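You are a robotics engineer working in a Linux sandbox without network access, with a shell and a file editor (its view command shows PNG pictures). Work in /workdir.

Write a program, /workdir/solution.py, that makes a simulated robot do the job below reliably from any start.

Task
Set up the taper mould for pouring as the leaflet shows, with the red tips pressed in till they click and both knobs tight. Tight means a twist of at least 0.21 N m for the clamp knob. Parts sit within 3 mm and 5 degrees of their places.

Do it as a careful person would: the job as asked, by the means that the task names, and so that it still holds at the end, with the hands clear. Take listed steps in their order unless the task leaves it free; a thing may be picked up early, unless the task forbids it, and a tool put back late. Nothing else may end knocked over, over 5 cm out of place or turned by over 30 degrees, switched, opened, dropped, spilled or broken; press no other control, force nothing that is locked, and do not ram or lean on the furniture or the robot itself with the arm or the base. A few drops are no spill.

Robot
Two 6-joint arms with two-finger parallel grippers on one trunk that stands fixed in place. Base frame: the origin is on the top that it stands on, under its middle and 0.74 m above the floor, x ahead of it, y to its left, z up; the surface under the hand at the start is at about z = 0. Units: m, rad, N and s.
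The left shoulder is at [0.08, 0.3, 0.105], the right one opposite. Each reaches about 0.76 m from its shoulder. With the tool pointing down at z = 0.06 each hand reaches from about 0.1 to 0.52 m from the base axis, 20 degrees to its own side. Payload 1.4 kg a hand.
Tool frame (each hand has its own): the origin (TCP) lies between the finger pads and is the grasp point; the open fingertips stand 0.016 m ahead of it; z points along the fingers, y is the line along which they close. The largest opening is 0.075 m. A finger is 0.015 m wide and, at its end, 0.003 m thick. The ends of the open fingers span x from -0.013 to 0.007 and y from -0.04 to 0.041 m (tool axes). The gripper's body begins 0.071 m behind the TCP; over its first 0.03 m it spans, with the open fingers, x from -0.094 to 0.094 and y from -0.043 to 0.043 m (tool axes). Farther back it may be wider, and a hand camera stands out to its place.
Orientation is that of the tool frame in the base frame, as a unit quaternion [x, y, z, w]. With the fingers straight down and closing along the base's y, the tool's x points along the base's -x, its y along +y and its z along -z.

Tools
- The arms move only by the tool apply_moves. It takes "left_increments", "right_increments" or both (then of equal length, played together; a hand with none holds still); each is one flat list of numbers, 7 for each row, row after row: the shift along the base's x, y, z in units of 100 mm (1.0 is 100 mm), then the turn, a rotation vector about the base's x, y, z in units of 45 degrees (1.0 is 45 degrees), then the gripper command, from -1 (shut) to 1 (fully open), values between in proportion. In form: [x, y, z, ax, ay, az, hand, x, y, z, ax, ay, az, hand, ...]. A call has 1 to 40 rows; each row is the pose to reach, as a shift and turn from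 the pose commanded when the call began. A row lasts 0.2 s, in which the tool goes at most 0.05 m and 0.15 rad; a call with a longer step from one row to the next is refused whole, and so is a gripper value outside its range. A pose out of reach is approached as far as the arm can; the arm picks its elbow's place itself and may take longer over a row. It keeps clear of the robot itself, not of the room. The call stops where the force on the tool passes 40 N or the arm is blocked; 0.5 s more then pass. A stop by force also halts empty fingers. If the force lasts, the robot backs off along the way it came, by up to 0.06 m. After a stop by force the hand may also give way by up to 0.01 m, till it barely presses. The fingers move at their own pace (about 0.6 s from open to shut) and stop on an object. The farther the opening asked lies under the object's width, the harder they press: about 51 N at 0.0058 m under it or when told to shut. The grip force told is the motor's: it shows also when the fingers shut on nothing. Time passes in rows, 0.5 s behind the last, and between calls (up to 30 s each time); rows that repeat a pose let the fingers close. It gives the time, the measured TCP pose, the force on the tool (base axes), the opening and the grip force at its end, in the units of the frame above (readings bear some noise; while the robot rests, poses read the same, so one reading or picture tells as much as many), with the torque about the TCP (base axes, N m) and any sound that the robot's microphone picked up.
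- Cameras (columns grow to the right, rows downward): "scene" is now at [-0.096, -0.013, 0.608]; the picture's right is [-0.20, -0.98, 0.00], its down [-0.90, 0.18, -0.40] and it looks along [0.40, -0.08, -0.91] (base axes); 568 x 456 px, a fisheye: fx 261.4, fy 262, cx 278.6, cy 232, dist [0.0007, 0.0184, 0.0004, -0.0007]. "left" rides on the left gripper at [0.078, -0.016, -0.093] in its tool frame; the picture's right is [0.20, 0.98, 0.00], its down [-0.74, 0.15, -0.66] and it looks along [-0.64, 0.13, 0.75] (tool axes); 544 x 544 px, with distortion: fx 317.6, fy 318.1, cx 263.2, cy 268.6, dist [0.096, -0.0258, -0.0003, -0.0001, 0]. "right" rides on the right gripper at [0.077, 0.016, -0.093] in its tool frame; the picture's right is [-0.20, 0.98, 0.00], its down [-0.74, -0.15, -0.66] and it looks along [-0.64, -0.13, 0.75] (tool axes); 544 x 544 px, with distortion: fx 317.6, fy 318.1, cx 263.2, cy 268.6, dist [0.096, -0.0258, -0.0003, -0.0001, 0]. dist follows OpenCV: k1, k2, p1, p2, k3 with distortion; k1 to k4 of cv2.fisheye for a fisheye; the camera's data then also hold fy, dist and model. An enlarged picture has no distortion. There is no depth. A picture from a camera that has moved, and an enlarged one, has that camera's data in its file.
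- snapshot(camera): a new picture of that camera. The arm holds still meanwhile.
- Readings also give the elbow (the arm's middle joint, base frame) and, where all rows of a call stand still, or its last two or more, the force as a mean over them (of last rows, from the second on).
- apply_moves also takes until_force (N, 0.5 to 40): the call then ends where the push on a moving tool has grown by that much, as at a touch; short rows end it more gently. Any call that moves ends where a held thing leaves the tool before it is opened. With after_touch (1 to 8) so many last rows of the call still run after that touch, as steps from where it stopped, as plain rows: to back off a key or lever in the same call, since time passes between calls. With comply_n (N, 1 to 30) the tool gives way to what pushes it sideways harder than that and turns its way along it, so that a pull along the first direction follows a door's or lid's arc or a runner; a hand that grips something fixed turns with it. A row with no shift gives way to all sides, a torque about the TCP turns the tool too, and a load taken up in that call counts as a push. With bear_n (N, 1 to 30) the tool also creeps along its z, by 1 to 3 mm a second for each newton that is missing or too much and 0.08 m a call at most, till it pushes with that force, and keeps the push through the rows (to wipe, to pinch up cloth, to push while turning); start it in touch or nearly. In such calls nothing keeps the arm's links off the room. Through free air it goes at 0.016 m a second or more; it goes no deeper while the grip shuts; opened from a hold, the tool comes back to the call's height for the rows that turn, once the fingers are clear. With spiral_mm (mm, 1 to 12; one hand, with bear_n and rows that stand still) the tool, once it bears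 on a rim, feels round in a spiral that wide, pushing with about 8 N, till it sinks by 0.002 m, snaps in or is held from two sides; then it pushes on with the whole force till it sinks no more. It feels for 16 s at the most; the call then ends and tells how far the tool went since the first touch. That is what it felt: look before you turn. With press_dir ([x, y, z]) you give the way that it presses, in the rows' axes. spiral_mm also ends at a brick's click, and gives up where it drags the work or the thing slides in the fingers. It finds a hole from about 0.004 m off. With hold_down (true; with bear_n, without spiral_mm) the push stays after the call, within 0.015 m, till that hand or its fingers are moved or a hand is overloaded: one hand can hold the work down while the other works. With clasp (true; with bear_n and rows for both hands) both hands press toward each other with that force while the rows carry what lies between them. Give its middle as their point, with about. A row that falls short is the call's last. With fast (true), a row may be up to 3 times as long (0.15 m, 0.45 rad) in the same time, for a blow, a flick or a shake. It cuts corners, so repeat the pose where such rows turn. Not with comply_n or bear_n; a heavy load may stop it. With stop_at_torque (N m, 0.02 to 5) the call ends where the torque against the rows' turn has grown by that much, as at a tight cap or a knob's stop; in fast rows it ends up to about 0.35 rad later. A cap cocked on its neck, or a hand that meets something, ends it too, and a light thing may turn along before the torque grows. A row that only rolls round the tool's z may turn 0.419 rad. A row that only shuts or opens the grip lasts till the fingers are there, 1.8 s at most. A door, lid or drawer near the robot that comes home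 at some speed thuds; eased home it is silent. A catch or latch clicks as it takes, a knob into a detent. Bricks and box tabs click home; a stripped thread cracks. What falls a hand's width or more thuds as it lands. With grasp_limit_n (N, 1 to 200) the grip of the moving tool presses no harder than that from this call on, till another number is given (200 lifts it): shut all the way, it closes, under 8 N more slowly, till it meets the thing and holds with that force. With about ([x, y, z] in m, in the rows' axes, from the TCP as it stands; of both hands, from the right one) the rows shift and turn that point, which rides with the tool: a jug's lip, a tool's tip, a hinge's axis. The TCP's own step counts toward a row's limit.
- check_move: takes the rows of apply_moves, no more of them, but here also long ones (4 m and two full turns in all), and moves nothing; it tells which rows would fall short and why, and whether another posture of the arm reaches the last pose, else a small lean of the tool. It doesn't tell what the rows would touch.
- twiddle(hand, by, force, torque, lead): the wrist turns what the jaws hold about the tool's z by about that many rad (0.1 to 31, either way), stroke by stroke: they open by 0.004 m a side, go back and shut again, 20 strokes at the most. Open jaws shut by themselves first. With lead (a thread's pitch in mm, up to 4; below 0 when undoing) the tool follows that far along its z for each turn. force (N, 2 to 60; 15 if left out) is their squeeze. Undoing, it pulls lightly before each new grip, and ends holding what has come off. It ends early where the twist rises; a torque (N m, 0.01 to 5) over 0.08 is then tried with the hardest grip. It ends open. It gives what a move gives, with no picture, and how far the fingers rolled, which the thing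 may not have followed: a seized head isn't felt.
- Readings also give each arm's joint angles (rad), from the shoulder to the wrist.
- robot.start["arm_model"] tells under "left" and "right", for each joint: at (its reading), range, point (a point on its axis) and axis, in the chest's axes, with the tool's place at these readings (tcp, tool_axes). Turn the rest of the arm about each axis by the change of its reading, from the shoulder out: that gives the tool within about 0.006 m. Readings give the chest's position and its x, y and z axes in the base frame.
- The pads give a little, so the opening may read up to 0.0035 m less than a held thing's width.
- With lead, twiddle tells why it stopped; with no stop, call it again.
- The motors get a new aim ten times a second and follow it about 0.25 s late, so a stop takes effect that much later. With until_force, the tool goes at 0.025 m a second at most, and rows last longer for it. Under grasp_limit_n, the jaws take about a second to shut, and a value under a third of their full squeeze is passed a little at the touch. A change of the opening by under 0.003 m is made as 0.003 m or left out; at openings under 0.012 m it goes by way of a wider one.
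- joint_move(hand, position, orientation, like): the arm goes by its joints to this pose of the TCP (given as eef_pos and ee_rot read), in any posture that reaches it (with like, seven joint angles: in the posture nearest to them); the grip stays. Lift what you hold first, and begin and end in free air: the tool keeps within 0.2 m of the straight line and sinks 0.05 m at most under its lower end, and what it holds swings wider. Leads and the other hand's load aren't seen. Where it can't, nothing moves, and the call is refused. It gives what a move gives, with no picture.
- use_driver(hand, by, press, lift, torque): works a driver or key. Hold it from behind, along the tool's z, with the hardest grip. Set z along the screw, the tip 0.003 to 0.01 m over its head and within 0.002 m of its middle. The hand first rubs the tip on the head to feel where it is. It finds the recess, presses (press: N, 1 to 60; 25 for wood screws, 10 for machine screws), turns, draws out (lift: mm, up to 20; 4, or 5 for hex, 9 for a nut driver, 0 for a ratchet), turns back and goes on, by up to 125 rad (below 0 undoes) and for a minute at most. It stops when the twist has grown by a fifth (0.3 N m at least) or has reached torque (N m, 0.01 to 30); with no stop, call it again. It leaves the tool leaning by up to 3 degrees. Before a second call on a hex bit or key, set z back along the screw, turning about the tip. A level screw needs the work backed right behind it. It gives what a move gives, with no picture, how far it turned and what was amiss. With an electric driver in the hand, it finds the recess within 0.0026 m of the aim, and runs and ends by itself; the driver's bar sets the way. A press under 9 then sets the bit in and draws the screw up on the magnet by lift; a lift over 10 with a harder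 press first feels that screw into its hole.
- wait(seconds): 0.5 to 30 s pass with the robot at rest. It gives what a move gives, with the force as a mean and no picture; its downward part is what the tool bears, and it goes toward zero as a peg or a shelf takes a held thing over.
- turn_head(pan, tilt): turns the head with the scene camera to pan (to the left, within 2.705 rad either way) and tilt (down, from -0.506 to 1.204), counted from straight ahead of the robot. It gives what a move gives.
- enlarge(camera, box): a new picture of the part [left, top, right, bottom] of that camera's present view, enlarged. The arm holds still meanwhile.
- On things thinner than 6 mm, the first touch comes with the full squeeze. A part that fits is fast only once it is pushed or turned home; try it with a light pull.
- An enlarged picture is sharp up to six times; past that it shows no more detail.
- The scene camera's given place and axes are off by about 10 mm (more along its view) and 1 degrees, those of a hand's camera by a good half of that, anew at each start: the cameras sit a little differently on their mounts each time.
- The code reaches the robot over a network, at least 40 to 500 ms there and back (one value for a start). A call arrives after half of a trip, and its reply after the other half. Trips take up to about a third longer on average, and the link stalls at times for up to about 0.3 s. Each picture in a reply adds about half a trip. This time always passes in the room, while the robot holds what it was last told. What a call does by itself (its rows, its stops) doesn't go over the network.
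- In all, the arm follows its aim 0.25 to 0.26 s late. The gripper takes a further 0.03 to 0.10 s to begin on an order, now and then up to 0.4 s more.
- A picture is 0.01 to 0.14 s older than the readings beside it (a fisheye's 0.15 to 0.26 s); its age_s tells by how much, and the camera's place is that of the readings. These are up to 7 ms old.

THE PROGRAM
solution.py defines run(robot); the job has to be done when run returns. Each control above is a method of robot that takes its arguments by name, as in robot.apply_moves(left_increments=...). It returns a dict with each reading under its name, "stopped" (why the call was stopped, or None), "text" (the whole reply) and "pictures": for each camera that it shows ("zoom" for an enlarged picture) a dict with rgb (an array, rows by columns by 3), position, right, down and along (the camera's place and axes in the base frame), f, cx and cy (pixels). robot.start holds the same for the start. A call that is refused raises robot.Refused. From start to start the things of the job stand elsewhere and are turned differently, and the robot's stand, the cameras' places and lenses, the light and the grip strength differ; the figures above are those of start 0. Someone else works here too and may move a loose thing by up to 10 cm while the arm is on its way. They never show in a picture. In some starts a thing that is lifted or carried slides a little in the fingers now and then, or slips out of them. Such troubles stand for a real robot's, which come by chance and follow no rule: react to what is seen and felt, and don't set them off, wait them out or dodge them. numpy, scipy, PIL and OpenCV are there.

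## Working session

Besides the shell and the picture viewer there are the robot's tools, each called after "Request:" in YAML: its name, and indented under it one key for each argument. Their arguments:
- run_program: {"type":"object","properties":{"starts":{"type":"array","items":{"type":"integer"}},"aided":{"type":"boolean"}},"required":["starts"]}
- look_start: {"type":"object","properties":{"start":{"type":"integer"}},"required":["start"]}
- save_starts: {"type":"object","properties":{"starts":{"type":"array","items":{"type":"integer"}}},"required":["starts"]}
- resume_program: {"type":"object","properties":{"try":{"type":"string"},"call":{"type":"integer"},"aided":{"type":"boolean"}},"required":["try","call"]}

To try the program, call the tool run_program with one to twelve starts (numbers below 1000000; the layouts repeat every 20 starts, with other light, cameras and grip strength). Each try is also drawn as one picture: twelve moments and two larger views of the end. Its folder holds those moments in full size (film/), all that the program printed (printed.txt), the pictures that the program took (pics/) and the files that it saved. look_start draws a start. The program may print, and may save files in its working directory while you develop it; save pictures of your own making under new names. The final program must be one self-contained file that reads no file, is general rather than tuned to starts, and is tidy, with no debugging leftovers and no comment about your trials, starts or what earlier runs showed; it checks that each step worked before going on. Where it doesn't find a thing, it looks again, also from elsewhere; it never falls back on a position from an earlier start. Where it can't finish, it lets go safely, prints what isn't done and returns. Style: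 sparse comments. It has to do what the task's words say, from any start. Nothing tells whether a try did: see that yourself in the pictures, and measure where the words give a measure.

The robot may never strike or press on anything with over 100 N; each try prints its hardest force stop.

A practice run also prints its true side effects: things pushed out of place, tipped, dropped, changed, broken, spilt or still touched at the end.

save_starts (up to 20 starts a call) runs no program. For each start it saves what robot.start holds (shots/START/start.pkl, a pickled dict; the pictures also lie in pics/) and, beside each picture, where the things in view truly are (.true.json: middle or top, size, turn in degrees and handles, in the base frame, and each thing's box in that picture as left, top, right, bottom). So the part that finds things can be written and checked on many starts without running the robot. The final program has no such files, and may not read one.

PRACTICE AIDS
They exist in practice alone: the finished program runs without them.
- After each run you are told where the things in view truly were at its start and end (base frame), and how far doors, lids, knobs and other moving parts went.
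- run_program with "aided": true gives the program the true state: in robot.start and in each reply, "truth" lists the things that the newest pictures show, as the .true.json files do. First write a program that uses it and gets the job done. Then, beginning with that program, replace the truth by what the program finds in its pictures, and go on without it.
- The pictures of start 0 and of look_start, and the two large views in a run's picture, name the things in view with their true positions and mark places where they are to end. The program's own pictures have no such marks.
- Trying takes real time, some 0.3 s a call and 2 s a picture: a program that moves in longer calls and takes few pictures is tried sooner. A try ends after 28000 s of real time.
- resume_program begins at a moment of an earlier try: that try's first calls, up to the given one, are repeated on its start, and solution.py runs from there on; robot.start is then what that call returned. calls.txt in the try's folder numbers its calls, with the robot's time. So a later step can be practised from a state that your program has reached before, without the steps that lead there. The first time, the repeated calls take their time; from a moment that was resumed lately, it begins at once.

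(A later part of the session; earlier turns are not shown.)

```bash
cd /workdir; sed -n 1,340p src/7_job.py
```

```text
# ---------------------------------------------------------------- choosing grips

LEANS = np.array([-20, -10, 0, 10, 20, 30, 38, 46, 54, 63, 75]) * DEG
SLANTS, RIGHTING = np.array([-36, -30, -22, -10, 5, 20, 35]) * DEG, 66 * DEG
BACK, HOVER = 0.035, 0.009
ROOMY, SNUG = 0.016, 0.008
LOBE = KNOB.period
DEAR = 8


def grips(body):
    """Tool poses in a part's frame, each with what speaks against it."""
    kind, tilt, found = body.kind, tilt_of(body.T), []
    if body.lies():
        for hold, side, lean in itertools.product((kind.core, kind.holds[0]), (1, -1), SLANTS):
            rise = max(13 * MM - at(kind.resting(0, 0, 0, tilt), hold)[2], 0)
            T = aim(hold + rise * spin(1, side * tilt)[2], 0, side * tilt + lean)
            found.append((T, lean ** 2 + 20 * length(hold - kind.core)))
    else:
        for (hold, drawback), lean in itertools.product(zip(kind.holds, kind.drawbacks), LEANS):
            found.append((aim(hold, 0, lean), lean ** 2 + drawback))
    return [(T @ pose(-PAD), cost) for T, cost in found]


def rate_grips(room, arm, body, T, tools, lift, opening, pitch, press=0):
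    """For each tool pose in the part's frame, its best turn about the part's axis: the cost, the angle and the postures."""
    best, options, postures = [(math.inf, 0.0, [])] * len(tools), [], []
    pitch = math.pi if body.kind.long or abs(T[2, 2]) < 0.97 else pitch
    for (k, G), turn in itertools.product(enumerate(tools), np.arange(0, 6.28, pitch)):
        tool = T @ flat(0, 0, 0, turn) @ G
        poses = [shifted(tool, lift * UP), tool, backed(tool, BACK)]
        strokes = [turned(tool, a * LOBE * UP, T[:3, 3]) for a in (-0.6, 0.6, -1.1, 1.1) if body.kind is KNOB and T[2, 3] > 0.1]
        qs = list(itertools.takewhile(lambda q: q is not None, (arm.ik(P, 0.04) for P in poses + strokes[:2])))
        if len(qs) == len(poses + strokes[:2]):
            options.append((k, turn, any(arm.ik(P, 0.04) is None for P in strokes[2:])))
            postures.append(qs)
    if not options:
        return best
    Q = np.array(postures)
    d = room.clearance(arm, Q.reshape(-1, 6), opening, body).reshape(*Q.shape[:2], -1).min(1)
    margin = np.minimum(Q - arm.low, arm.high - Q).min(1)
    margin[:, 2] = np.minimum(margin[:, 2], (Q[..., 2].min(1) - CRANK) / 2.5)
    near, give = (1 - ramp(d, 0, 0.016)) ** 2, arm.leverage(Q[:, 1:2]) * press / STIFFNESS
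    cost = 2 * near.max(1) + 0.3 * near.sum(1) + 3000 * np.maximum(-d.min(1), 0)
    cost += 2 * ((1 - ramp(margin, 0.04, 0.5)) ** 2).sum(1) + 0.5 * (Q[:, 1, 4] - math.pi / 2) ** 2 + 0.1 * Q[:, 1, 5] ** 2
    cost += (length(give[:, 0, 3:]) / (10 * DEG)) ** 2.5
    Q = np.concatenate([Q, Q[:, 1:2] - give], 1)
    cost += 6 * room.risk(arm, Q.reshape(-1, 6)).reshape(Q.shape[:2]).max(1)
    for (k, turn, cramped), c, qs in zip(options, np.where(d.min(1) > -2.5 * MM, cost, math.inf), Q):
        if c + 2 * cramped < best[k][0]:
            best[k] = c + 2 * cramped, turn, qs
    return best


def rate_picks(room, arm, body, tools):
    return rate_grips(room, arm, body, body.world(), tools, body.kind.draw, body.kind.width + ROOMY, body.kind.period or 15 * DEG)


def rate_places(room, arm, body, goal, tools, ledge, press):
    return rate_grips(room, arm, body, goal, tools, ledge + HOVER + 5 * MM, body.kind.width + SNUG, 10 * DEG, press)


def plan(room, body, goal, ledge, press):
    """The cost, the arm and the grip that suit best both where the part is and where it goes."""
    tools, costs = zip(*grips(body))
    for _ in range(12):
        choices = []
        for arm in room.arms:
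            picks, places = rate_picks(room, arm, body, tools), rate_places(room, arm, body, goal, tools, ledge, press)
            whims = room.rng.exponential(0.7 * min(body.failures, 3), len(tools))
            choices += [(cost + pick[0] + 1.5 * place[0] + whim, arm, flat(0, 0, 0, pick[1]) @ G, [*pick[2], *place[2]])
                        for G, cost, pick, place, whim in zip(tools, costs, picks, places, whims)]
        cost, arm, G, postures = min(choices, key=lambda choice: choice[0])
        if cost == math.inf or room.allows(arm, np.array(postures)):
            return cost, arm, G
    return math.inf, arm, G


# ---------------------------------------------------------------- putting a part in

CREEP = doubt(0.8, 0.3, 0.8, 0.3, 0.8, 0.3)
# A knob's drop for a radian, the height at which it is just clear of the trough, and the twist to read (N m).
SINK, LOOSE, TIGHT = 1.25 * MM / (2 * math.pi), 123.9 * MM, 0.45


class Way:
    """The straight way of the held part down to a seat on its guide, or on the table."""

    def __init__(self, arm, guide, seat, ledge, press):
        self.arm, self.body, self.guide, self.seat, self.ledge, self.press = arm, arm.held, guide, seat, ledge, press
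        yaw, period = yaw_of(inv(self.goal()) @ self.body.world()), self.body.kind.period
        self.seat = seat @ flat(0, 0, 0, yaw - wrap(yaw, period) if period else yaw)

    def goal(self):
        return self.guide.world() @ self.seat if self.guide else self.seat

    def tool(self, height, x=0.0, y=0.0, yaw=0.0):
        return self.goal() @ flat(x, y, height, yaw) @ inv(self.body.T)

    def miss(self):
        return inv(self.goal()) @ self.body.world()

    def height(self):
        return self.miss()[2, 3]

    def entered(self, least=2.5 * MM):
        depth = self.ledge - self.height()
        return depth > least and length(at(self.miss(), depth * UP)[:2]) < 4 * MM

    def home(self, slack=2 * MM):
        return self.height() < slack and length(at(self.miss(), self.ledge * UP)[:2]) < 4 * MM

    def report(self, what):  # dev
        m, arm = unstep(self.miss()), self.arm  # dev
        note(what, (m[:3] / MM).round(1), (m[3:] / DEG).round(1), "F", arm.reply[arm.hand + "_ft_force"], "Mz", arm.twist(), "gap %.1f" % (arm.gap / MM), sounds(arm.reply), *true_of(self.body))  # dev

    def hover(self, gap=HOVER):
        top = self.ledge + gap
        lifted = shifted(self.arm.world(), max(top - self.height(), 0) * UP)
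        self.arm.line(lifted, self.tool(top + 0.45 * gap), self.tool(top), pace=0.003, thrust=0)

    def land(self):
        """Comes down lightly on the mouth of the hole."""
        self.arm.line(self.tool(self.ledge - (2 if self.body.kind is TIP else 4) * MM), pace=0.002, thrust=0)
        self.report("  land")  # dev

    def lower(self):
        """Goes down, pressing as hard as the part resists, till it is home or stuck."""
        arm, force, stride, stalls = self.arm, 0.0, 8 * MM, 0
        for _ in range(30):
            before = self.height()
            goal = min(max(before - stride, -3 * MM), before - 3 * MM)
            ran = arm.line(self.tool(goal), pace=0.003, thrust=force)
            self.report("  lower %.0f" % force)  # dev
            gained = before - self.height()
            stalls += self.height() < 1.5 * MM and gained < MM
            force = max(force + max(0.7 * (self.height() - goal) / MM, 2.5 if gained < MM else -4), 0)
            stride = np.clip(1.5 * gained, 4 * MM, 0.016)
            if not ran or force > self.press or stalls > (self.body.kind is TUBE) or self.height() < -7 * MM or not arm.holds():
                break
        arm.relax()

    def click(self):
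        """Grips harder and presses till the part snaps in. Tells whether that was heard."""
        arm = self.arm
        arm.grip(30)
        for share in (0.4, 0.62, 0.82, 1.0):
            ran = arm.line(self.tool(0), thrust=share * self.press)
            self.report("  press %.0f" % (share * self.press))  # dev
            clicked = arm.heard("snap", "click")
            if clicked or not ran:
                break
        arm.relax()
        arm.grip(self.body.kind.squeeze)
        return clicked

    def feel(self):
        """Feels round for the hole under a light push."""
        height, turns = self.height() - 2 * MM, np.linspace(0, 6 * math.pi, 34)
        self.arm.line(*[self.tool(height, r * math.cos(a), r * math.sin(a), self.body.kind.long * 5 * r * math.sin(1.6 * a))
                        for a, r in zip(turns, np.linspace(0.5, 2.5, 34) * MM)], self.tool(height), thrust=2.5)
        self.report("felt")  # dev


class Thread:
    """Screws a knob down its post, stroke by stroke, with the hand leaning as it holds it."""

    def __init__(self, room, arm, knob, seat, G):
        self.room, self.arm, self.knob, self.seat = room, arm, knob, seat
        self.G = shifted(G, KNOB.holds[0] - at(G, PAD))
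        low, high = self.leeway(-1), self.leeway(1)
        stroke = min(high - low, LOBE * np.clip((high - low + 0.15) // LOBE, 1, 3))
        self.end = np.clip(-stroke / 2, low, high - stroke)
        self.start = self.end + stroke
        note("strokes", low / DEG, high / DEG, stroke / DEG)  # dev

    def tool(self, yaw):
        return self.room.base.world() @ self.seat @ flat(0, 0, 0, yaw) @ self.G

    def yaw(self):
        return yaw_of(inv(self.room.base.world() @ self.seat) @ self.arm.world() @ inv(self.G))

    def leeway(self, side):
        """How far the hand can swing round the post to one side."""
        for yaw in side * np.arange(0, 1.6, 0.05):
            q = self.arm.ik(self.tool(yaw + 0.1 * side), 0.02)
            if q is None or self.room.clearance(self.arm, q[None], KNOB.width + ROOMY, self.knob).min() < -3 * MM:
                break
            if side * yaw > 0.6 * LOBE and self.room.risk(self.arm, q[None])[0] > 0.3:
                break
        return yaw

    def turn(self, start, end, pace, **options):
        yaws = np.linspace(start, end, 2 + int(abs(end - start) / pace))[1:]
        return self.arm.follow([self.arm.reach(self.tool(yaw)) for yaw in yaws], 0, **options)

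    def engage(self, way, back):
        """Turns the held knob back that far and then on, pressing lightly. Tells whether it then resists a pull."""
        arm, yaws = self.arm, np.r_[np.arange(0, back, 0.13), np.arange(back, self.end, -0.13), self.end]
        arm.follow([arm.reach(way.tool(0, yaw=yaw)) for yaw in yaws], 2.5)
        way.report("engage")  # dev
        before = way.height()
        arm.line(way.tool(before + 6 * MM, yaw=self.end), pace=0.002, thrust=0)
        way.report("pull")  # dev
        rise = way.height() - before
        arm.line(way.tool(before, yaw=self.end), pace=0.003, thrust=0)
        return rise < 3.5 * MM

    def sink(self, start):
        """Takes in how far a stroke from that angle has brought the knob down."""
        angle = self.yaw() - start
        self.seat = shifted(self.seat, SINK * angle * UP)
        self.knob.put(flat(*self.seat[:3, 3], yaw_of(self.knob.T) + angle), spread(0.2, 6, 0.1, 0.3), self.room.base)

    def watch(self):
        """Checks that the knob has sunk as reckoned."""
        room, knob = self.room, self.knob
        view = room.look(self.arm.camera, [room.base.corners(), knob.corners()])
        room.check(self.arm.camera, room.base, spread(2, 1, 0.1, 0.1), view=view)
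        knob.loosen(spread(0.3, 10, 3, 0.5))
        room.check(self.arm.camera, knob, stricter=0.15)
        note("  knob at", knob.T[:3, 3] / MM, "reckoned", self.seat[2, 3] / MM)  # dev
        if abs(knob.T[2, 3] - self.seat[2, 3]) > 2.5 * MM:
            self.seat[2, 3] = min(knob.T[2, 3], KNOB.seats[0][2])

    def tighten(self):
        """Grips hard and goes on in small steps. Tells whether the twist is there."""
        arm, yaw, easy = self.arm, self.yaw(), 0
        arm.grip(60)
        while yaw > self.end and easy < 4 and arm.twist() < TIGHT:
            yaw -= (0.6 + 7 * np.clip(TIGHT - arm.twist(), 0, 0.35)) * DEG
            arm.follow([arm.reach(self.tool(yaw))] * 2, 0)
            note("  tighten %.1f %.1f" % (yaw / DEG, self.yaw() / DEG), arm.twist(), arm.gap / MM, sounds(arm.reply))  # dev
            easy += arm.twist() < 0.15
        tight = arm.twist() >= TIGHT
        arm.relax()
        return tight

    def screw(self):
        """Goes on till the knob is tight, but stays near the other's height, so that the trough isn't tipped."""
        arm, knob, top = self.arm, self.knob, self.seat[2, 3]
        other = next(body for body in self.room.parts[KNOB] if body is not knob)
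        floor = min(other.T[2, 3], top) - 1.2 * MM if other.seated else LOOSE
        for count in range(int(60 / max(self.start - self.end, 0.5))):
            arm.opening, left = KNOB.width + 0.012, (self.seat[2, 3] - floor) / SINK
            if knob.sure or left < 0.2:
                break
            self.turn(self.yaw(), self.start, 0.14)
            if count % 5 == 1:
                self.watch()
            arm.opening, pace = 0.0, 0.14 if self.seat[2, 3] > LOOSE + 0.2 * MM else 0.055
            free = self.turn(self.start, max(self.end, self.start - left), pace, stop_at_torque=0.2, grasp_limit_n=30)
            note("stroke", count, "z %.2f yaw %.0f" % (self.seat[2, 3] / MM, self.yaw() / DEG), arm.reply[arm.hand + "_ft_force"], arm.twist(), arm.gap / MM, sounds(arm.reply), *true_of(knob))  # dev
            if arm.gap < KNOB.width - 5 * MM:
                knob.seated = False
                knob.lose()
                raise Trouble("the knob has come off its post")
            knob.sure = not free and self.tighten()
            self.sink(self.start)
        other.sure &= top - self.seat[2, 3] < 25 * DEG * SINK
        note("SCREWED", knob.sure, self.seat[2, 3] / MM, "turned", (top - self.seat[2, 3]) / SINK / DEG)  # dev
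        arm.opening = KNOB.width + 0.012
        self.turn(self.yaw(), 0, 0.14)
        arm.let_go(arm.opening, BACK)


# ---------------------------------------------------------------- the job

class Job:
    def __init__(self, robot):
        self.robot, self.room = robot, Room(robot)
        self.finder, self.origin, self.part, self.patience = Finder(self.room), None, None, 0

    def begin(self):
        for arm in self.room.arms:
            arm.follow(np.linspace(arm.posture(), PARK, 19)[1:])
        self.room.turn_head(0.0, 1.1)
        self.finder.search((BASE, BLOCK, RACK) + ORDER)
        state(self.room)  # dev
        for arm in self.room.arms:
            if self.room.base.known and not arm.calibrated:
                self.attempt(self.room.calibrate, arm)
        self.finder.map_fixtures()

    def busy(self):
        return next((arm for arm in self.room.arms if arm.held), None)

    def approach(self, arm, body, G):
        """Brings the open hand round a part."""
        room, kind = self.room, body.kind
        room.park(room.other(arm))
        if not arm.calibrated:
            room.calibrate(arm)
        arm.opening = min(kind.width + ROOMY, WIDEST)
        room.travel(arm, arm.reach(backed(body.world() @ G, BACK)))
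        view, holder = room.look(arm.camera, [kin.corners() for kin in room.family(body.parent or body)]), body.parent
        if holder and room.check(arm.camera, holder, NUDGED, view=view) is False and not room.check(room.scene, holder):
            raise Trouble(f"the {holder.kind.name} is not where it was")
        seen = room.check(arm.camera, body, spread(6, 4 + 10 * (kind is KNOB), 2, 1), view=view, stricter=-0.12 * body.lies())
        if self.finder.reconsider(view, body):
            raise Trouble(f"the {kind.name} lies otherwise than it seemed")
        if not seen and not body.seated:
            body.lose()
            raise Trouble(f"the {kind.name} is not where it was")
        state(room, [body])  # dev
        for back, pace in ((0.7 * BACK, 0.006), (0.012, 0.004)):
            tool = body.world() @ G
            if not arm.line(backed(tool, back), tool, pace=pace):
                room.barred[arm].append(arm.reach(tool))
                raise Trouble(f"the hand is stopped short of the {kind.name}")
            room.check(arm.camera, body)
            note("at grip", unstep(inv(body.world() @ G) @ arm.world())[:3] / MM)  # dev
            if apart(body.world() @ G, arm.world())[0] < 1.5 * MM:
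                break

    def pick(self, arm, body, G, draw):
        kind = body.kind
        self.approach(arm, body, G)
        arm.grip(kind.squeeze)
        note("shut", arm.gap / MM, arm.reply[arm.hand + "_grip_force"])  # dev
        if not kind.width - 7 * MM < arm.gap < kind.width + 4 * MM:
            body.lose()
            raise Trouble(f"the {kind.name} is not gripped")
        self.origin, self.patience = (body.parent, body.T, inv(G)), body.failures + 2
        body.attach(arm)
        arm.held = body
        self.centre(arm)
        arm.line(shifted(arm.world(), draw * UP), pace=0.005, thrust=0)
        self.room.check(arm.camera, body, *arm.slips())
        note("in hand", unstep(inv(G) @ inv(body.T))[:3] / MM, unstep(inv(G) @ inv(body.T))[3:] / DEG, "gap %.1f" % (arm.gap / MM), *true_of(body))  # dev

    def centre(self, arm):
        """Takes in that the jaws have centred and squared what they hold."""
        body = arm.held

        def residual(T):
            hold = at(inv(T), PAD) * [body.kind.long, 0, 1]
            return np.array([at(T, hold)[1], T[1, 2], T[1, 0] * body.kind.long])
```

```bash
cd /workdir; sed -n 340,700p src/7_job.py
```

```text
            return np.array([at(T, hold)[1], T[1, 2], T[1, 0] * body.kind.long])

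        body.loosen(adjoint(pose(at(inv(body.T), PAD))) @ spread(2.7, 1 + 2 * body.kind.long, 0.7, 1))
        body.constrain(residual, [0.4 * MM, 0.5 * DEG, 0.5 * DEG])

    def sight(self, way):
        """Looks at the held part and its place, with the hand's camera and from above. Tells whether both are seen."""
        room, arm, body, guide = self.room, way.arm, way.body, way.guide
        if not arm.holds():
            raise Trouble(f"the {body.kind.name} has slipped out")
        spots = [body.corners(), at(way.goal(), body.kind.corners[[0, -1]] * 1.5)]
        place_seen = part_seen = False
        for camera, wide in ((arm.camera, True), (arm.camera, False), (room.scene, True)):
            view = room.look(camera, np.vstack(spots + [guide.corners()] * wide))
            if wide:
                place_seen |= bool(room.check(camera, room.base, spread(2, 1, 0.1, 0.1), view=view))
            if guide is not room.base or not wide:
                room.check(camera, guide, view=view)
            part_seen |= bool(room.check(camera, body, *arm.slips(), view=view))
        return place_seen and part_seen

    def carry(self, arm, guide, seat, ledge, press):
        """Brings the held part over a seat, turned as suits the arm."""
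        room, body = self.room, arm.held
        if not arm.holds():
            raise Trouble(f"the {body.kind.name} has slipped out")
        way = Way(arm, guide, seat, ledge, press)
        cost, turn, _ = rate_places(room, arm, body, way.goal(), [inv(body.T)], ledge, press)[0]
        if cost == math.inf:
            return None
        way.seat = way.seat @ flat(0, 0, 0, turn)
        room.travel(arm, arm.reach(way.tool(ledge + HOVER + 5 * MM)))
        return way

    def insert(self, way):
        """Gets the held part as far in as it will go. Tells whether it is home."""
        kind, clicked = way.body.kind, False
        for again in range(4):
            if not way.entered():
                way.hover(2 * MM if again and kind is TUBE else HOVER)  # a wedged tube would lift the brace
            if not self.sight(way) and not way.entered():
                raise Trouble(f"the {kind.name} or its place is not seen")
            way.report("hover")  # dev
            if not way.entered():
                way.land()
            if kind is TIP:
                clicked = way.click()
            else:
                way.lower()
                if way.height() > 2.5 * MM and way.arm.holds():
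                    way.feel()
                    way.lower()
            way.body.loosen(way.arm.play(CREEP))
            self.sight(way)
            way.report("down")  # dev
            if clicked or way.home():
                return clicked or kind is not TIP
        if not way.entered(1.2 * MM if kind is TUBE else 2.5 * MM):
            way.hover()
            self.put_down(way.arm)
            raise Trouble(f"the {kind.name} doesn't go in")
        return False

    def release(self, way):
        way.body.attach(way.guide)
        way.arm.held = None
        way.arm.let_go(way.body.kind.width + SNUG, BACK)

    def place(self, arm, guide, seat):
        room, body, kind = self.room, arm.held, arm.held.kind
        way = Way(arm, guide, seat, kind.ledge, kind.press)
        if not way.entered():
            way = self.carry(arm, guide, seat, kind.ledge, kind.press)
        if way is None:
            self.put_down(arm)
            raise Trouble(f"the {kind.name} can't be put in as it is held")
        if kind is KNOB:
            return self.screw_on(way)
        home = self.insert(way)
        self.release(way)
        body.loosen(spread(1, 1, 2))
        seen = any(room.check(camera, body, spread(2, 2, 6)) for camera in (arm.camera, room.scene))
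        way.report("released")  # dev
        if not (home or way.home(2.5 * MM)):
            raise Trouble(f"the {kind.name} is not right down")
        note("SEATED", kind.name, "" if seen else "UNSEEN")  # dev
        self.seat(body, way.seat, guide)

    def seat(self, body, seat, guide):
        body.put(seat, spread(body.kind.play, 0.1, 0.3, 0.1), guide)
        body.seated = True

    def screw_on(self, way):
        thread = Thread(self.room, way.arm, way.body, way.seat, inv(way.body.T))
        for back in (0, thread.start, thread.start):
            self.insert(way)
            if thread.engage(way, back):
                break
        self.seat(way.body, way.seat @ flat(0, 0, 0, back), way.guide)
        way.arm.held = None
        thread.sink(back)
        thread.screw()

    def clamp(self):
        """Tightens the higher of the knobs that may still give."""
        room = self.room
        self.part = knob = max((body for body in room.parts[KNOB] if not body.sure), key=lambda body: body.T[2, 3])
        place = knob.T[:3, 3].copy()
        cost, arm, G = plan(room, knob, knob.world(), 0, 0)
        note("==== CLAMP", arm.hand, "cost %.1f lean %.0f" % (cost, 180 - tilt_of(G) / DEG), place / MM)  # dev
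        if cost == math.inf:
            raise Trouble("the knob is out of reach")
        self.approach(arm, knob, G)
        Thread(room, arm, knob, flat(*place, yaw_of(knob.T)), G).screw()

    def inspect(self, kind):
        """Looks over the parts from above; one that has come up again is to be pressed home anew."""
        room = self.room
        self.withdraw()
        room.check(room.scene, room.base, NUDGED)
        for body in room.parts[kind]:
            seat = body.T
            body.loosen(spread(0.4, 0.5, 5))
            seen = room.check(room.scene, body)
            body.sure = body.seated = seen is not False and body.T[2, 3] < seat[2, 3] + 3 * MM
            note("INSPECT", kind.name, seen, unstep(inv(seat) @ body.T)[:3] / MM, body.sure, *true_of(body))  # dev
            if body.sure:
                self.seat(body, seat, body.parent)

    def stand(self, arm, holder, T):
        """Stands the held part in a holder or on the table. Tells whether it could."""
        body = arm.held
        way = self.carry(arm, holder, T, body.kind.draw - 8 * MM if holder else 0, 4)
        if not way:
            return False
        way.hover()
        way.lower()
        if holder and not way.entered():
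            way.feel()
            way.lower()
            if not way.entered():
                way.hover()
                return False
        self.release(way)
        body.put(way.seat, spread(1.5, 1.5, 0.1, 0.1), holder)
        return True

    def lay(self, arm, spot):
        """Lets the held part go at a slant on the table, to be looked for anew. Tells whether it could."""
        body, G = arm.held, inv(arm.held.T)
        level = flat(0, 0, 0, math.atan2(G[0, 1], G[1, 1])) @ G
        cost, _, postures = rate_places(self.room, arm, body, spot, [level], 0, 0)[0]
        if cost == math.inf:
            return False
        self.room.travel(arm, postures[0])
        arm.line(arm.fk(postures[1]), pace=0.003, thrust=0)
        arm.held, body.T, body.parent = None, pose(), None
        body.lose()
        arm.let_go(body.kind.width + ROOMY, BACK)
        return True

    def put_down(self, arm, spot=None):
        """Sets the held part on a spot or back where it was, else on the bare table; if need be, askew as it is held."""
        body = arm.held
        places = [self.origin[:2] if spot is None else (None, spot)]
        places += [(None, T) for T in self.room.free_spots(body, PIN.rests[0] * (body.kind is PIN))[:50]]
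        for body.T, (holder, T) in itertools.product((body.T, self.origin[2]), places):
            if self.lay(arm, T) if toppled(T) else self.stand(arm, holder, T):
                return
        raise Trouble(f"there is no place for the {body.kind.name}")

    def prospect(self, body, goals):
        """What it would cost to bring a part to a goal with the mould at its full height."""
        room, shadow = self.room, self.room.parts[SHADOW][0]
        if ORDER.index(body.kind) > ORDER.index(TUBE):
            shadow.put(room.base.T, spread(0, 0))
        cost = min(plan(room, body, goal, body.kind.ledge, body.kind.press)[0] for goal in goals)
        shadow.known = False
        return cost

    def relay(self, body, goals, limit=math.inf):
        """Moves a part to a spot from which a hand can bring it to a goal at less than that cost. Tells whether it did.

        A tip or knob that has fallen over is turned toward upright on the way.
        """
        room, was, options = self.room, (body.T, body.parent), []
        righted = body.lies() and body.kind in (TIP, KNOB)
        tilt = tilt_of(body.T) - RIGHTING * righted
        spots = room.free_spots(body, tilt * toppled(spin(1, tilt))) if body.lies() or body.kind is not PIN else []
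        for spot in [spots[k] for k in room.rng.permutation(len(spots))[:80]]:
            body.T, body.parent = flat(*spot[:2, 3]) if righted else spot, None
            onward = self.prospect(body, goals)
            body.T, body.parent = was
            if onward < limit:
                cost, arm, G = plan(room, body, spot, 0, 0)
                options += [(cost + onward, arm, G, spot)] * int(cost < math.inf)
            if len(options) == 8:
                break
        if options:
            cost, arm, G, spot = min(options, key=lambda option: option[0])
            note("==== RELAY", body.kind.name, arm.hand, cost, spot[:2, 3], yaw_of(spot) / DEG, tilt_of(spot) / DEG, "lean %.0f" % (180 - tilt_of(G) / DEG))  # dev
            self.pick(arm, body, G, body.kind.draw)
            self.put_down(arm, spot)
        return bool(options)

    def make_room(self):
        """Moves aside what the growing mould would put out of reach."""
        room = self.room
        for body in room.parts[TROUGH] + room.parts[KNOB] + room.parts[BRIDGE]:
            under = room.base.world() @ pose(TROUGH.seats[0] * (body.kind is BRIDGE))
            goals = [under @ pose(seat) for seat in body.kind.seats]
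            if body.known and self.prospect(body, goals) > 20 and room.base.kind.shape.distance(at(inv(room.base.T), body.corners())).min() < 0.08:
                self.relay(body, goals)

    def pairs(self, kind):
        """Waiting parts and free seats, those on the left first; a part that is half in keeps its seat."""
        room = self.room
        guide, parts = room.parts[kind.guide][0], room.parts[kind]
        waiting = sorted((b for b in parts if b.found() and not b.seated), key=lambda b: (b.parent is not guide, b.failures, -b.middle()[1]))
        seats = sorted(map(pose, kind.seats), key=lambda seat: -(guide.world() @ seat)[1, 3])
        users = [[b for b in parts if b.found() and b.parent is guide and length(b.T[:2, 3] - seat[:2, 3]) < 0.015] for seat in seats]
        return [(body, seat) for body in waiting for seat, user in zip(seats, users)
                if body in user or not user and body.parent is not guide]

    def fit(self, kind):
        """Brings one part of a kind into place."""
        room = self.room
        self.finder.search([BASE, kind] + [holder for holder in HOLDERS if HOLDERS[holder][0] is kind])
        guide, pairs = room.parts[kind.guide][0], self.pairs(kind)
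        if not pairs or not guide.found():
            raise Trouble(f"no {kind.name if guide.found() else guide.kind.name} is found")
        arm = self.busy()
        if arm and arm.held.failures >= self.patience:
            return self.put_down(arm)
        if arm:
            return self.place(arm, guide, next(seat for body, seat in pairs if body is arm.held))
        choices, limit = [], DEAR if kind is TIP else 1e3
        for body, seat in pairs:
            if not choices or best[0] > (limit if body is pairs[0][0] else 1e3):
                choices.append((*plan(room, body, guide.world() @ seat, kind.ledge, kind.press), body, seat))
                best = min(choices, key=lambda choice: choice[0])
        cost, arm, G, body, seat = best
        note("==== PLAN", kind.name, arm.hand, "cost %.1f lean %.0f" % (cost, 180 - tilt_of(G) / DEG), seat[0, 3])  # dev
        self.part, waiting = body, body.parent is not guide
        if cost > (2 * DEAR if body.lies() else limit) and waiting and self.relay(body, [guide.world() @ seat], cost - 3):
            return
        if cost == math.inf:
            raise Trouble(f"the {kind.name} is out of reach")
        self.pick(arm, body, G, kind.draw * waiting)
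        self.place(arm, guide, seat)

    def lose(self, arm):
        """Takes in that the held part is gone: into its place if it was over that, else perhaps back where it was."""
        body, (holder, T) = arm.held, self.origin[:2]
        note("LOST", body.kind.name, body.middle(), [(t["centre"], t["tilt"]) for t in DEV["rec"].truth if t["name"] == NAMES[body.kind.name]])  # dev
        guide = self.room.parts[body.kind.guide][0]
        over = inv(guide.world()) @ body.world()
        for seat in body.kind.seats:
            if length(over[:2, 3] - seat[:2]) < 8 * MM and not toppled(over):
                holder, T = guide, flat(*seat, yaw_of(over))
        body.put(T, spread(3, 3, 4 if holder is guide else 0.3, 0.5), holder)
        body.lose()
        arm.held = None

    def withdraw(self):
        """Takes both arms out of the way; only a part that is held stays in the hand."""
        for arm in self.room.arms:
            if arm.held and not arm.holds():
                self.lose(arm)
            if not arm.held and arm.opening == 0:
                arm.relax()
                arm.let_go(arm.gap + 0.012, BACK)
        for arm in sorted(self.room.arms, key=lambda arm: arm.world()[2, 3]):
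            self.room.park(arm)

    def attempt(self, action, *args):
        """Does a step; where it fails, clears the view and takes stock."""
        for retry in range(4):
            try:
                if retry:
                    self.withdraw()
                    self.finder.review()
                else:
                    action(*args)
                break
            except (Trouble, self.robot.Refused) as trouble:
                print("Looking again:", trouble)
                note("!!!! TROUBLE", trouble)  # dev
                if self.part:
                    self.part.failures += 1
        halt() if retry else 0  # dev

    def assemble(self):
        for kind in ORDER:
            parts = self.room.parts[kind]
            if kind is BRACE and not parts[0].seated:
                self.attempt(self.make_room)
            for _ in range(2 * kind.count + 9):
                if self.finder.vain > 2:
                    break
                if not all(body.seated for body in parts):
                    checkpoint(self, kind)  # dev
                    self.attempt(self.fit, kind)
                elif not all(body.sure for body in parts):
                    self.attempt(self.clamp) if kind is KNOB else self.attempt(self.inspect, kind)
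            if not all(body.seated for body in parts):
                raise Trouble(f"a {kind.name} could not be fitted")

    def finish(self):
        if self.busy() and self.busy().holds():
            self.put_down(self.busy())
        self.withdraw()
        self.room.check(self.room.scene, self.room.base)  # dev
        state(self.room)  # dev

    def report(self):
        left = [(sum(not body.sure for body in self.room.parts[kind]), kind.name) for kind in ORDER]
        left = ", ".join(f"{count} x {name}" for count, name in left if count)
        print(f"Not done: {left} still to be fitted." if left else "The mould is set up.")


def run(robot):
    robot = Rec(robot)  # dev
    if resume(robot):  # dev
        return  # dev
    job = Job(robot)
    if "main" in OPT:  # dev
        return globals()[OPT["main"]](job)  # dev
    for stage in (job.begin, job.assemble, job.finish):
        try:
            stage()
        except (Trouble, robot.Refused) as trouble:
            print("Stopped:", trouble)
            note("!!!! STOPPED", trouble)  # dev
    job.report()
```

```bash
cd /workdir/dev; cat hooks.py; cat t_pl.py; cat fake.py; cat ed.py; cat build.py
```

```text
# ================================================================ dev hooks
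import os, pickle, time, sys
np.set_printoptions(precision=2, suppress=True, linewidth=200)
OPT = {}
DEV = dict(rec=None, log=None, k=0, dir='.')


def note(*a):
    if DEV['log'] is None:
        DEV['log'] = open(DEV['dir'] + '/notes.txt', 'w')
    r = DEV['rec']
    print(f'[{r.n} {r.t:.0f}s]' if r else '', *a, file=DEV['log'], flush=True)


def trace(view, body, M, x, edges, shown, share, surprise, A, z):
    DEV['k'] += 1
    arm = view.camera.parent
    with open(DEV['dir'] + '/fits.pkl', 'ab') as f:
        pickle.dump(dict(k=DEV['k'], n=DEV['rec'].n, cam=view.camera.name, kind=body.kind.name, slot=int(body.slots[0]), M=M, x=x, A=A, z=z, lens=view.camera.lens, share=share, shown=shown, world=body.world(), camT=view.camera.T,
                         q=arm and arm.q, way=arm and arm.way, sent=arm and arm.sent, held=bool(arm and arm.held), truth=DEV['rec'].truth), f)
    note(f'  see#{DEV["k"]} {view.camera.name} {body.kind.name} n={len(edges)} shown={shown:.2f} share={share:.2f} chi={surprise:.0f}',
         (x[:3] / MM).round(1), (x[3:6] / DEG).round(1))
    if share > 0.4:
        uv, normal, J, scale = view.project(M, x, edges)
        d, s = view.nearest_edges(uv, normal, edges['cue'], max(3, round(np.median(scale) * 1.2 * MM)))
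        with open(DEV['dir'] + '/res.pkl', 'ab') as f:
            pickle.dump((DEV['k'], view.camera.name, body.kind.name, edges, (d / scale / MM).astype('f4'), s.astype('f4'), scale.astype('f4')), f)
    if OPT.get('draw', True):
        im = view.rgb[..., ::-1].copy()
        for X, c in ((np.zeros(7), (255, 0, 255)), (x, (0, 255, 0))):
            for p in view.project(M, X, edges)[0]:
                if np.abs(p).max() < 2000:
                    cv2.circle(im, tuple(np.rint(p * 8).astype(int).tolist()), 7, c, -1, cv2.LINE_AA, 3)
        cv2.imwrite(f'{DEV["dir"]}/see{DEV["k"]:04d}.jpg', im, [cv2.IMWRITE_JPEG_QUALITY, 80])


NAMES = dict(base='mould base', tip='mould tip', brace='tube brace', tube='mould tube', trough='pouring trough',
             knob='clamp knob', bridge='wick bridge', pin='wick pin')


def state(room, only=None):
    truth = DEV['rec'].truth
    for b in room.bodies():
        if only is not None and b not in only:
            continue
        m = b.middle()
        c = [t for t in truth if t['name'] == NAMES.get(b.kind.name)]
        t = min(c, key=lambda t: length(t['centre'] - m)) if c else None
        sd = np.sqrt(np.diag(b.against(None) @ room.belief.P @ b.against(None).T))
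        note('   ', b.kind.name, (m / MM).round(1), 'yaw %.1f tilt %.1f' % (yaw_of(b.world()) / DEG, tilt_of(b.world()) / DEG), 'sd', (sd[:3] / MM).round(1),
             *(('true', (np.array(t['centre']) / MM).round(), t['yaw'], t['tilt']) if t and length(t['centre'] - m) < 0.05 else ()))


class Rec:
    def __init__(s, robot):
        s.r, s.Refused, s.start, s.n, s.t, s.truth = robot, robot.Refused, robot.start, 0, 0.0, []
        s.f = None if type(robot).__name__ == 'Replay' else open('log.pkl', 'wb')
        DEV['rec'] = s
        s.put('start', {}, robot.start)

    def put(s, name, kw, r):
        s.t = r.get('time', s.t)
        t = r.get('truth')
        if t:
            s.truth = t['things'] if isinstance(t, dict) else t
        if s.f:
            d = dict(r, pictures={c: dict(p, rgb=None) for c, p in r.get('pictures', {}).items()})
            pickle.dump(dict(n=s.n, name=name, kw=kw, r=d, tag=''), s.f)
            s.f.flush()

    def __getattr__(s, name):
        if name.startswith('__'):
        f = getattr(s.r, name)

        def g(**kw):
            r = f(**kw)
            s.n += 1
            if s.n > OPT.get('cap', 2500):
                raise SystemError('call cap')
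            s.put(name, kw, r)
            return r
        return g


def sounds(r):
    return [l for l in r['text'].splitlines() if not l.startswith(('left', 'right', 'time', 'chest', 'head'))] or ''


def true_of(body):
    m = body.middle()
    c = [t for t in DEV['rec'].truth if t['name'] == NAMES.get(body.kind.name) and length(t['centre'] - m) < 0.02]
    return ('true', c[0]['centre'], c[0]['foot_top_z'], c[0]['tilt']) if c else ()


def _ids():
    g = globals()
    return {k: v for k, v in g.items() if isinstance(v, Kind) or k in ('Job', 'Room', 'Finder', 'Belief', 'Arm', 'Camera', 'Body', 'Shape', 'Frame', 'View', 'Survey', 'Way', 'Thread', 'Linkage')}


def checkpoint(job, kind, extra=None):
    job.extra = extra
    ids = {id(v): k for k, v in _ids().items()}
    ids[id(job.robot)] = 'robot'

    class P(pickle.Pickler):
        def persistent_id(s, o):
            return ids.get(id(o))
    ids[id(job.finder.first)] = 'first'
    for a in job.room.arms:
        a.reply = dict(a.reply, pictures={})
    with open(f'{DEV["dir"]}/cp{DEV["rec"].n:04d}.pkl', 'wb') as f:
        P(f).dump(job)
    if OPT.get('until') == kind.name:
        raise Trouble('until ' + kind.name)


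def halt():
    DEV['troubles'] = DEV.get('troubles', 0) + 1
    if DEV['troubles'] >= OPT.get('troubles', 99):
        raise Trouble('too many troubles')


def load_checkpoint(path, robot):
    ids = dict(_ids(), robot=robot, first=True)

    class U(pickle.Unpickler):
        def persistent_load(s, k):
            return ids[k]
    return U(open(path, 'rb')).load()


def resume(robot):
    if 'cp' not in OPT:
        return False
    job = load_checkpoint(OPT['cp'], robot)
    robot.n = int(OPT['cp'][-8:-4])
    try:
        (OPT.get('then') or Job.assemble)(job)
    except Trouble as trouble:
        print("Not done:", trouble)
    return True


"""the planner on fallen parts"""
from t_p import *
rng=np.random.default_rng(int(sys.argv[1]))
for trial in range(int(sys.argv[2])):
    k=int(rng.integers(20)); job=prepared(k); room=job.room; out=[]; t=time.time()
    kind,tilt=[(TIP,90),(TUBE,90),(PIN,88),(TIP,180),(KNOB,66),(TUBE,90),(PIN,88),(KNOB,90),(KNOB,180)][trial%9]
    for kk in ORDER[:ORDER.index(kind)+1]:
        g=room.parts[kk.guide][0]; free=int(rng.integers(kk.count))
        for i,(b,s) in enumerate(zip(room.parts[kk],kk.seats)):
            if kk is kind and i==free: body=b
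            else: b.put(pose(s),spread(1,1),g); b.seated=True
    spots=room.free_spots(body,tilt*DEG); T=spots[rng.integers(len(spots))]; body.put(T,spread(1,1)); body.strayed=True
    def put_down(arm,spot):
        tl=tilt_of(spot)/DEG; out.append(f'RELAY[{arm.hand[0]} lean {180-tilt_of(job.G)/DEG:.0f} to {spot[:2,3]} tilt {tl:.0f} yaw {yaw_of(spot)/DEG:.0f}]')
        G=job.G; level=flat(0,0,0,math.atan2(G[0,1],G[1,1]))@G
        if toppled(spot) and rate_places(room,arm,body,spot,[level],0,0)[0][0]==math.inf: out.append('LAYFAIL')
        xy=at(spot,kind.core)[:2]; body.put(kind.resting(*xy,math.atan2(spot[1,1],spot[0,1])-math.pi/2,0 if tl<40 else 90*DEG if tl>100 else tl*DEG),spread(1,1))
    def pick(arm,body,G,draw): job.G=G
    def place(arm,guide,seat): out.append(f'{arm.hand[0]}{180-tilt_of(job.G)/DEG:.0f}({job.c:.0f})'); body.seated=True
    def note(*a):
        if a[0]=='==== PLAN': job.c=float(a[3].split()[1]); out.append(f'<{job.c:.0f}>')
    job.put_down,job.pick,job.place,S.note=put_down,pick,place,note; job.finder.search=lambda k:0
    for _ in range(4):
        if not body.seated:
            try: job.fit(kind)
            except Trouble as e: out.append('**X**'); break
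    print(k,kind.name,tilt,T[:2,3],round(math.atan2(T[1,1],T[0,1])/DEG-90),*out,'%.0fs'%(time.time()-t),flush=True)
"""fake.py LAYOUT [slip call numbers]: kinematic stand-in, vision always says yes"""
from t_p import *
import traceback
class Fake:
    class Refused(Exception): pass
    def __init__(s,job):
        s.job=job; s.T={a.hand:a.ideal.fk(a.q) for a in job.room.arms}; s.gap={h:.05 for h in s.T}; s.t=0; s.n=0; s.strokes=0; s.slips=[]
        s.start=s.reply()
    def reply(s,stopped=None):
        r=dict(time=s.t,stopped=stopped,text='',pictures={})
        for h,T in s.T.items():
            q=Linkage(h).ik(T,-.05); assert q is not None,(h,T)
            r.update({h+'_eef_pos':T[:3,3],h+'_ee_rot':Rotation.from_matrix(T[:3,:3]).as_quat(),h+'_joint angles':np.insert(q,2,0),h+'_finger_gap':s.gap[h],h+'_ft_force':[0,0,0],h+'_moment':[0,0,.5*(s.strokes>31)],h+'_grip_force':0})
        return r
    def apply_moves(s,**kw):
        s.n+=1
        for h in s.T:
            if h+'_increments' in kw:
                rows=np.reshape(kw[h+'_increments'],(-1,7)); x=rows[-1]; s.t+=.2*len(rows)+.5
                s.T[h]=pose(s.T[h][:3,3]+x[:3]/10,rot(x[3:6]*math.pi/4)@s.T[h][:3,:3])
                if x[6]>-1: s.gap[h]=(x[6]+1)/2*.075
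                elif 'grasp_limit_n' in kw:
                    p=at(s.T[h],PAD); b=min((b for b in s.job.room.bodies() if b.kind in ORDER and (not b.seated or b.kind is KNOB)),key=lambda b:b.kind.shape.distance(at(inv(b.world()),[p]))[0]); s.gap[h]=b.kind.width
                elif s.n in s.slips: s.gap[h]=0
        if 'stop_at_torque' in kw:
            s.strokes+=1
            if s.strokes>31: return s.reply('torque')
        return s.reply()
    def check_move(s,**kw): return dict(text="")
    def enlarge(s,camera,box):
        assert box[2]>box[0]
        return dict(pictures=dict(zoom=dict(rgb=np.zeros((64,64,3),'u1'),f=100,cx=32,cy=32)))
job=prepared(int(sys.argv[1])); f=Fake(job); f.slips=[int(a) for a in sys.argv[2:]]; r=Rec.__new__(Rec); r.__dict__.update(r=f,Refused=f.Refused,n=0,t=0,truth=[],f=None); DEV['rec']=r
job.robot=job.room.robot=r; del job.room.park
for a in job.room.arms: a.robot=r; a.sent=f.T[a.hand]; a.read(f.start); a.calibrated=True; a.lag*=0
S.STIFFNESS*=1e3
Room.see=lambda *a,**k: True
S.checkpoint=lambda *a:0
t=time.time(); job.assemble(); job.finish(); job.report(); print(r.n,'calls',f.t,'s','cpu',time.time()-t)
def sub(p,a,b):
    p='/workdir/'+(p if '/' in p else __import__('glob').glob(f'/workdir/src/{p}_*.py')[0][9:])
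    t=open(p).read(); assert t.count(a)==1,(p,t.count(a),a); open(p,'w').write(t.replace(a,b))
def cut(p,a,b,new):
    p='/workdir/'+(p if '/' in p else __import__('glob').glob(f'/workdir/src/{p}_*.py')[0][9:])
    t=open(p).read(); i=t.index(a); j=t.index(b,i) if b else len(t); open(p,'w').write(t[:i]+new+t[j:])
"""build.py [dev]: concatenate src into solution.py; without dev, lines marked '# dev' are dropped"""
import sys,glob
def text(dev):
    t=''.join(open(f).read() for f in sorted(glob.glob('/workdir/src/[0-9]_*.py')))
    if not dev: return ''.join(l for l in t.splitlines(True) if not l.rstrip().endswith('# dev'))
    return t+open('/workdir/dev/hooks.py').read()
if __name__=='__main__':
    dev=len(sys.argv)>1
    t=text(dev)+''.join('\n'+a for a in sys.argv[2:])+('\n' if dev else '')
    compile(t,'solution.py','exec'); open('/workdir/solution.py','w').write(t); print(len(t.splitlines()),'lines')
```

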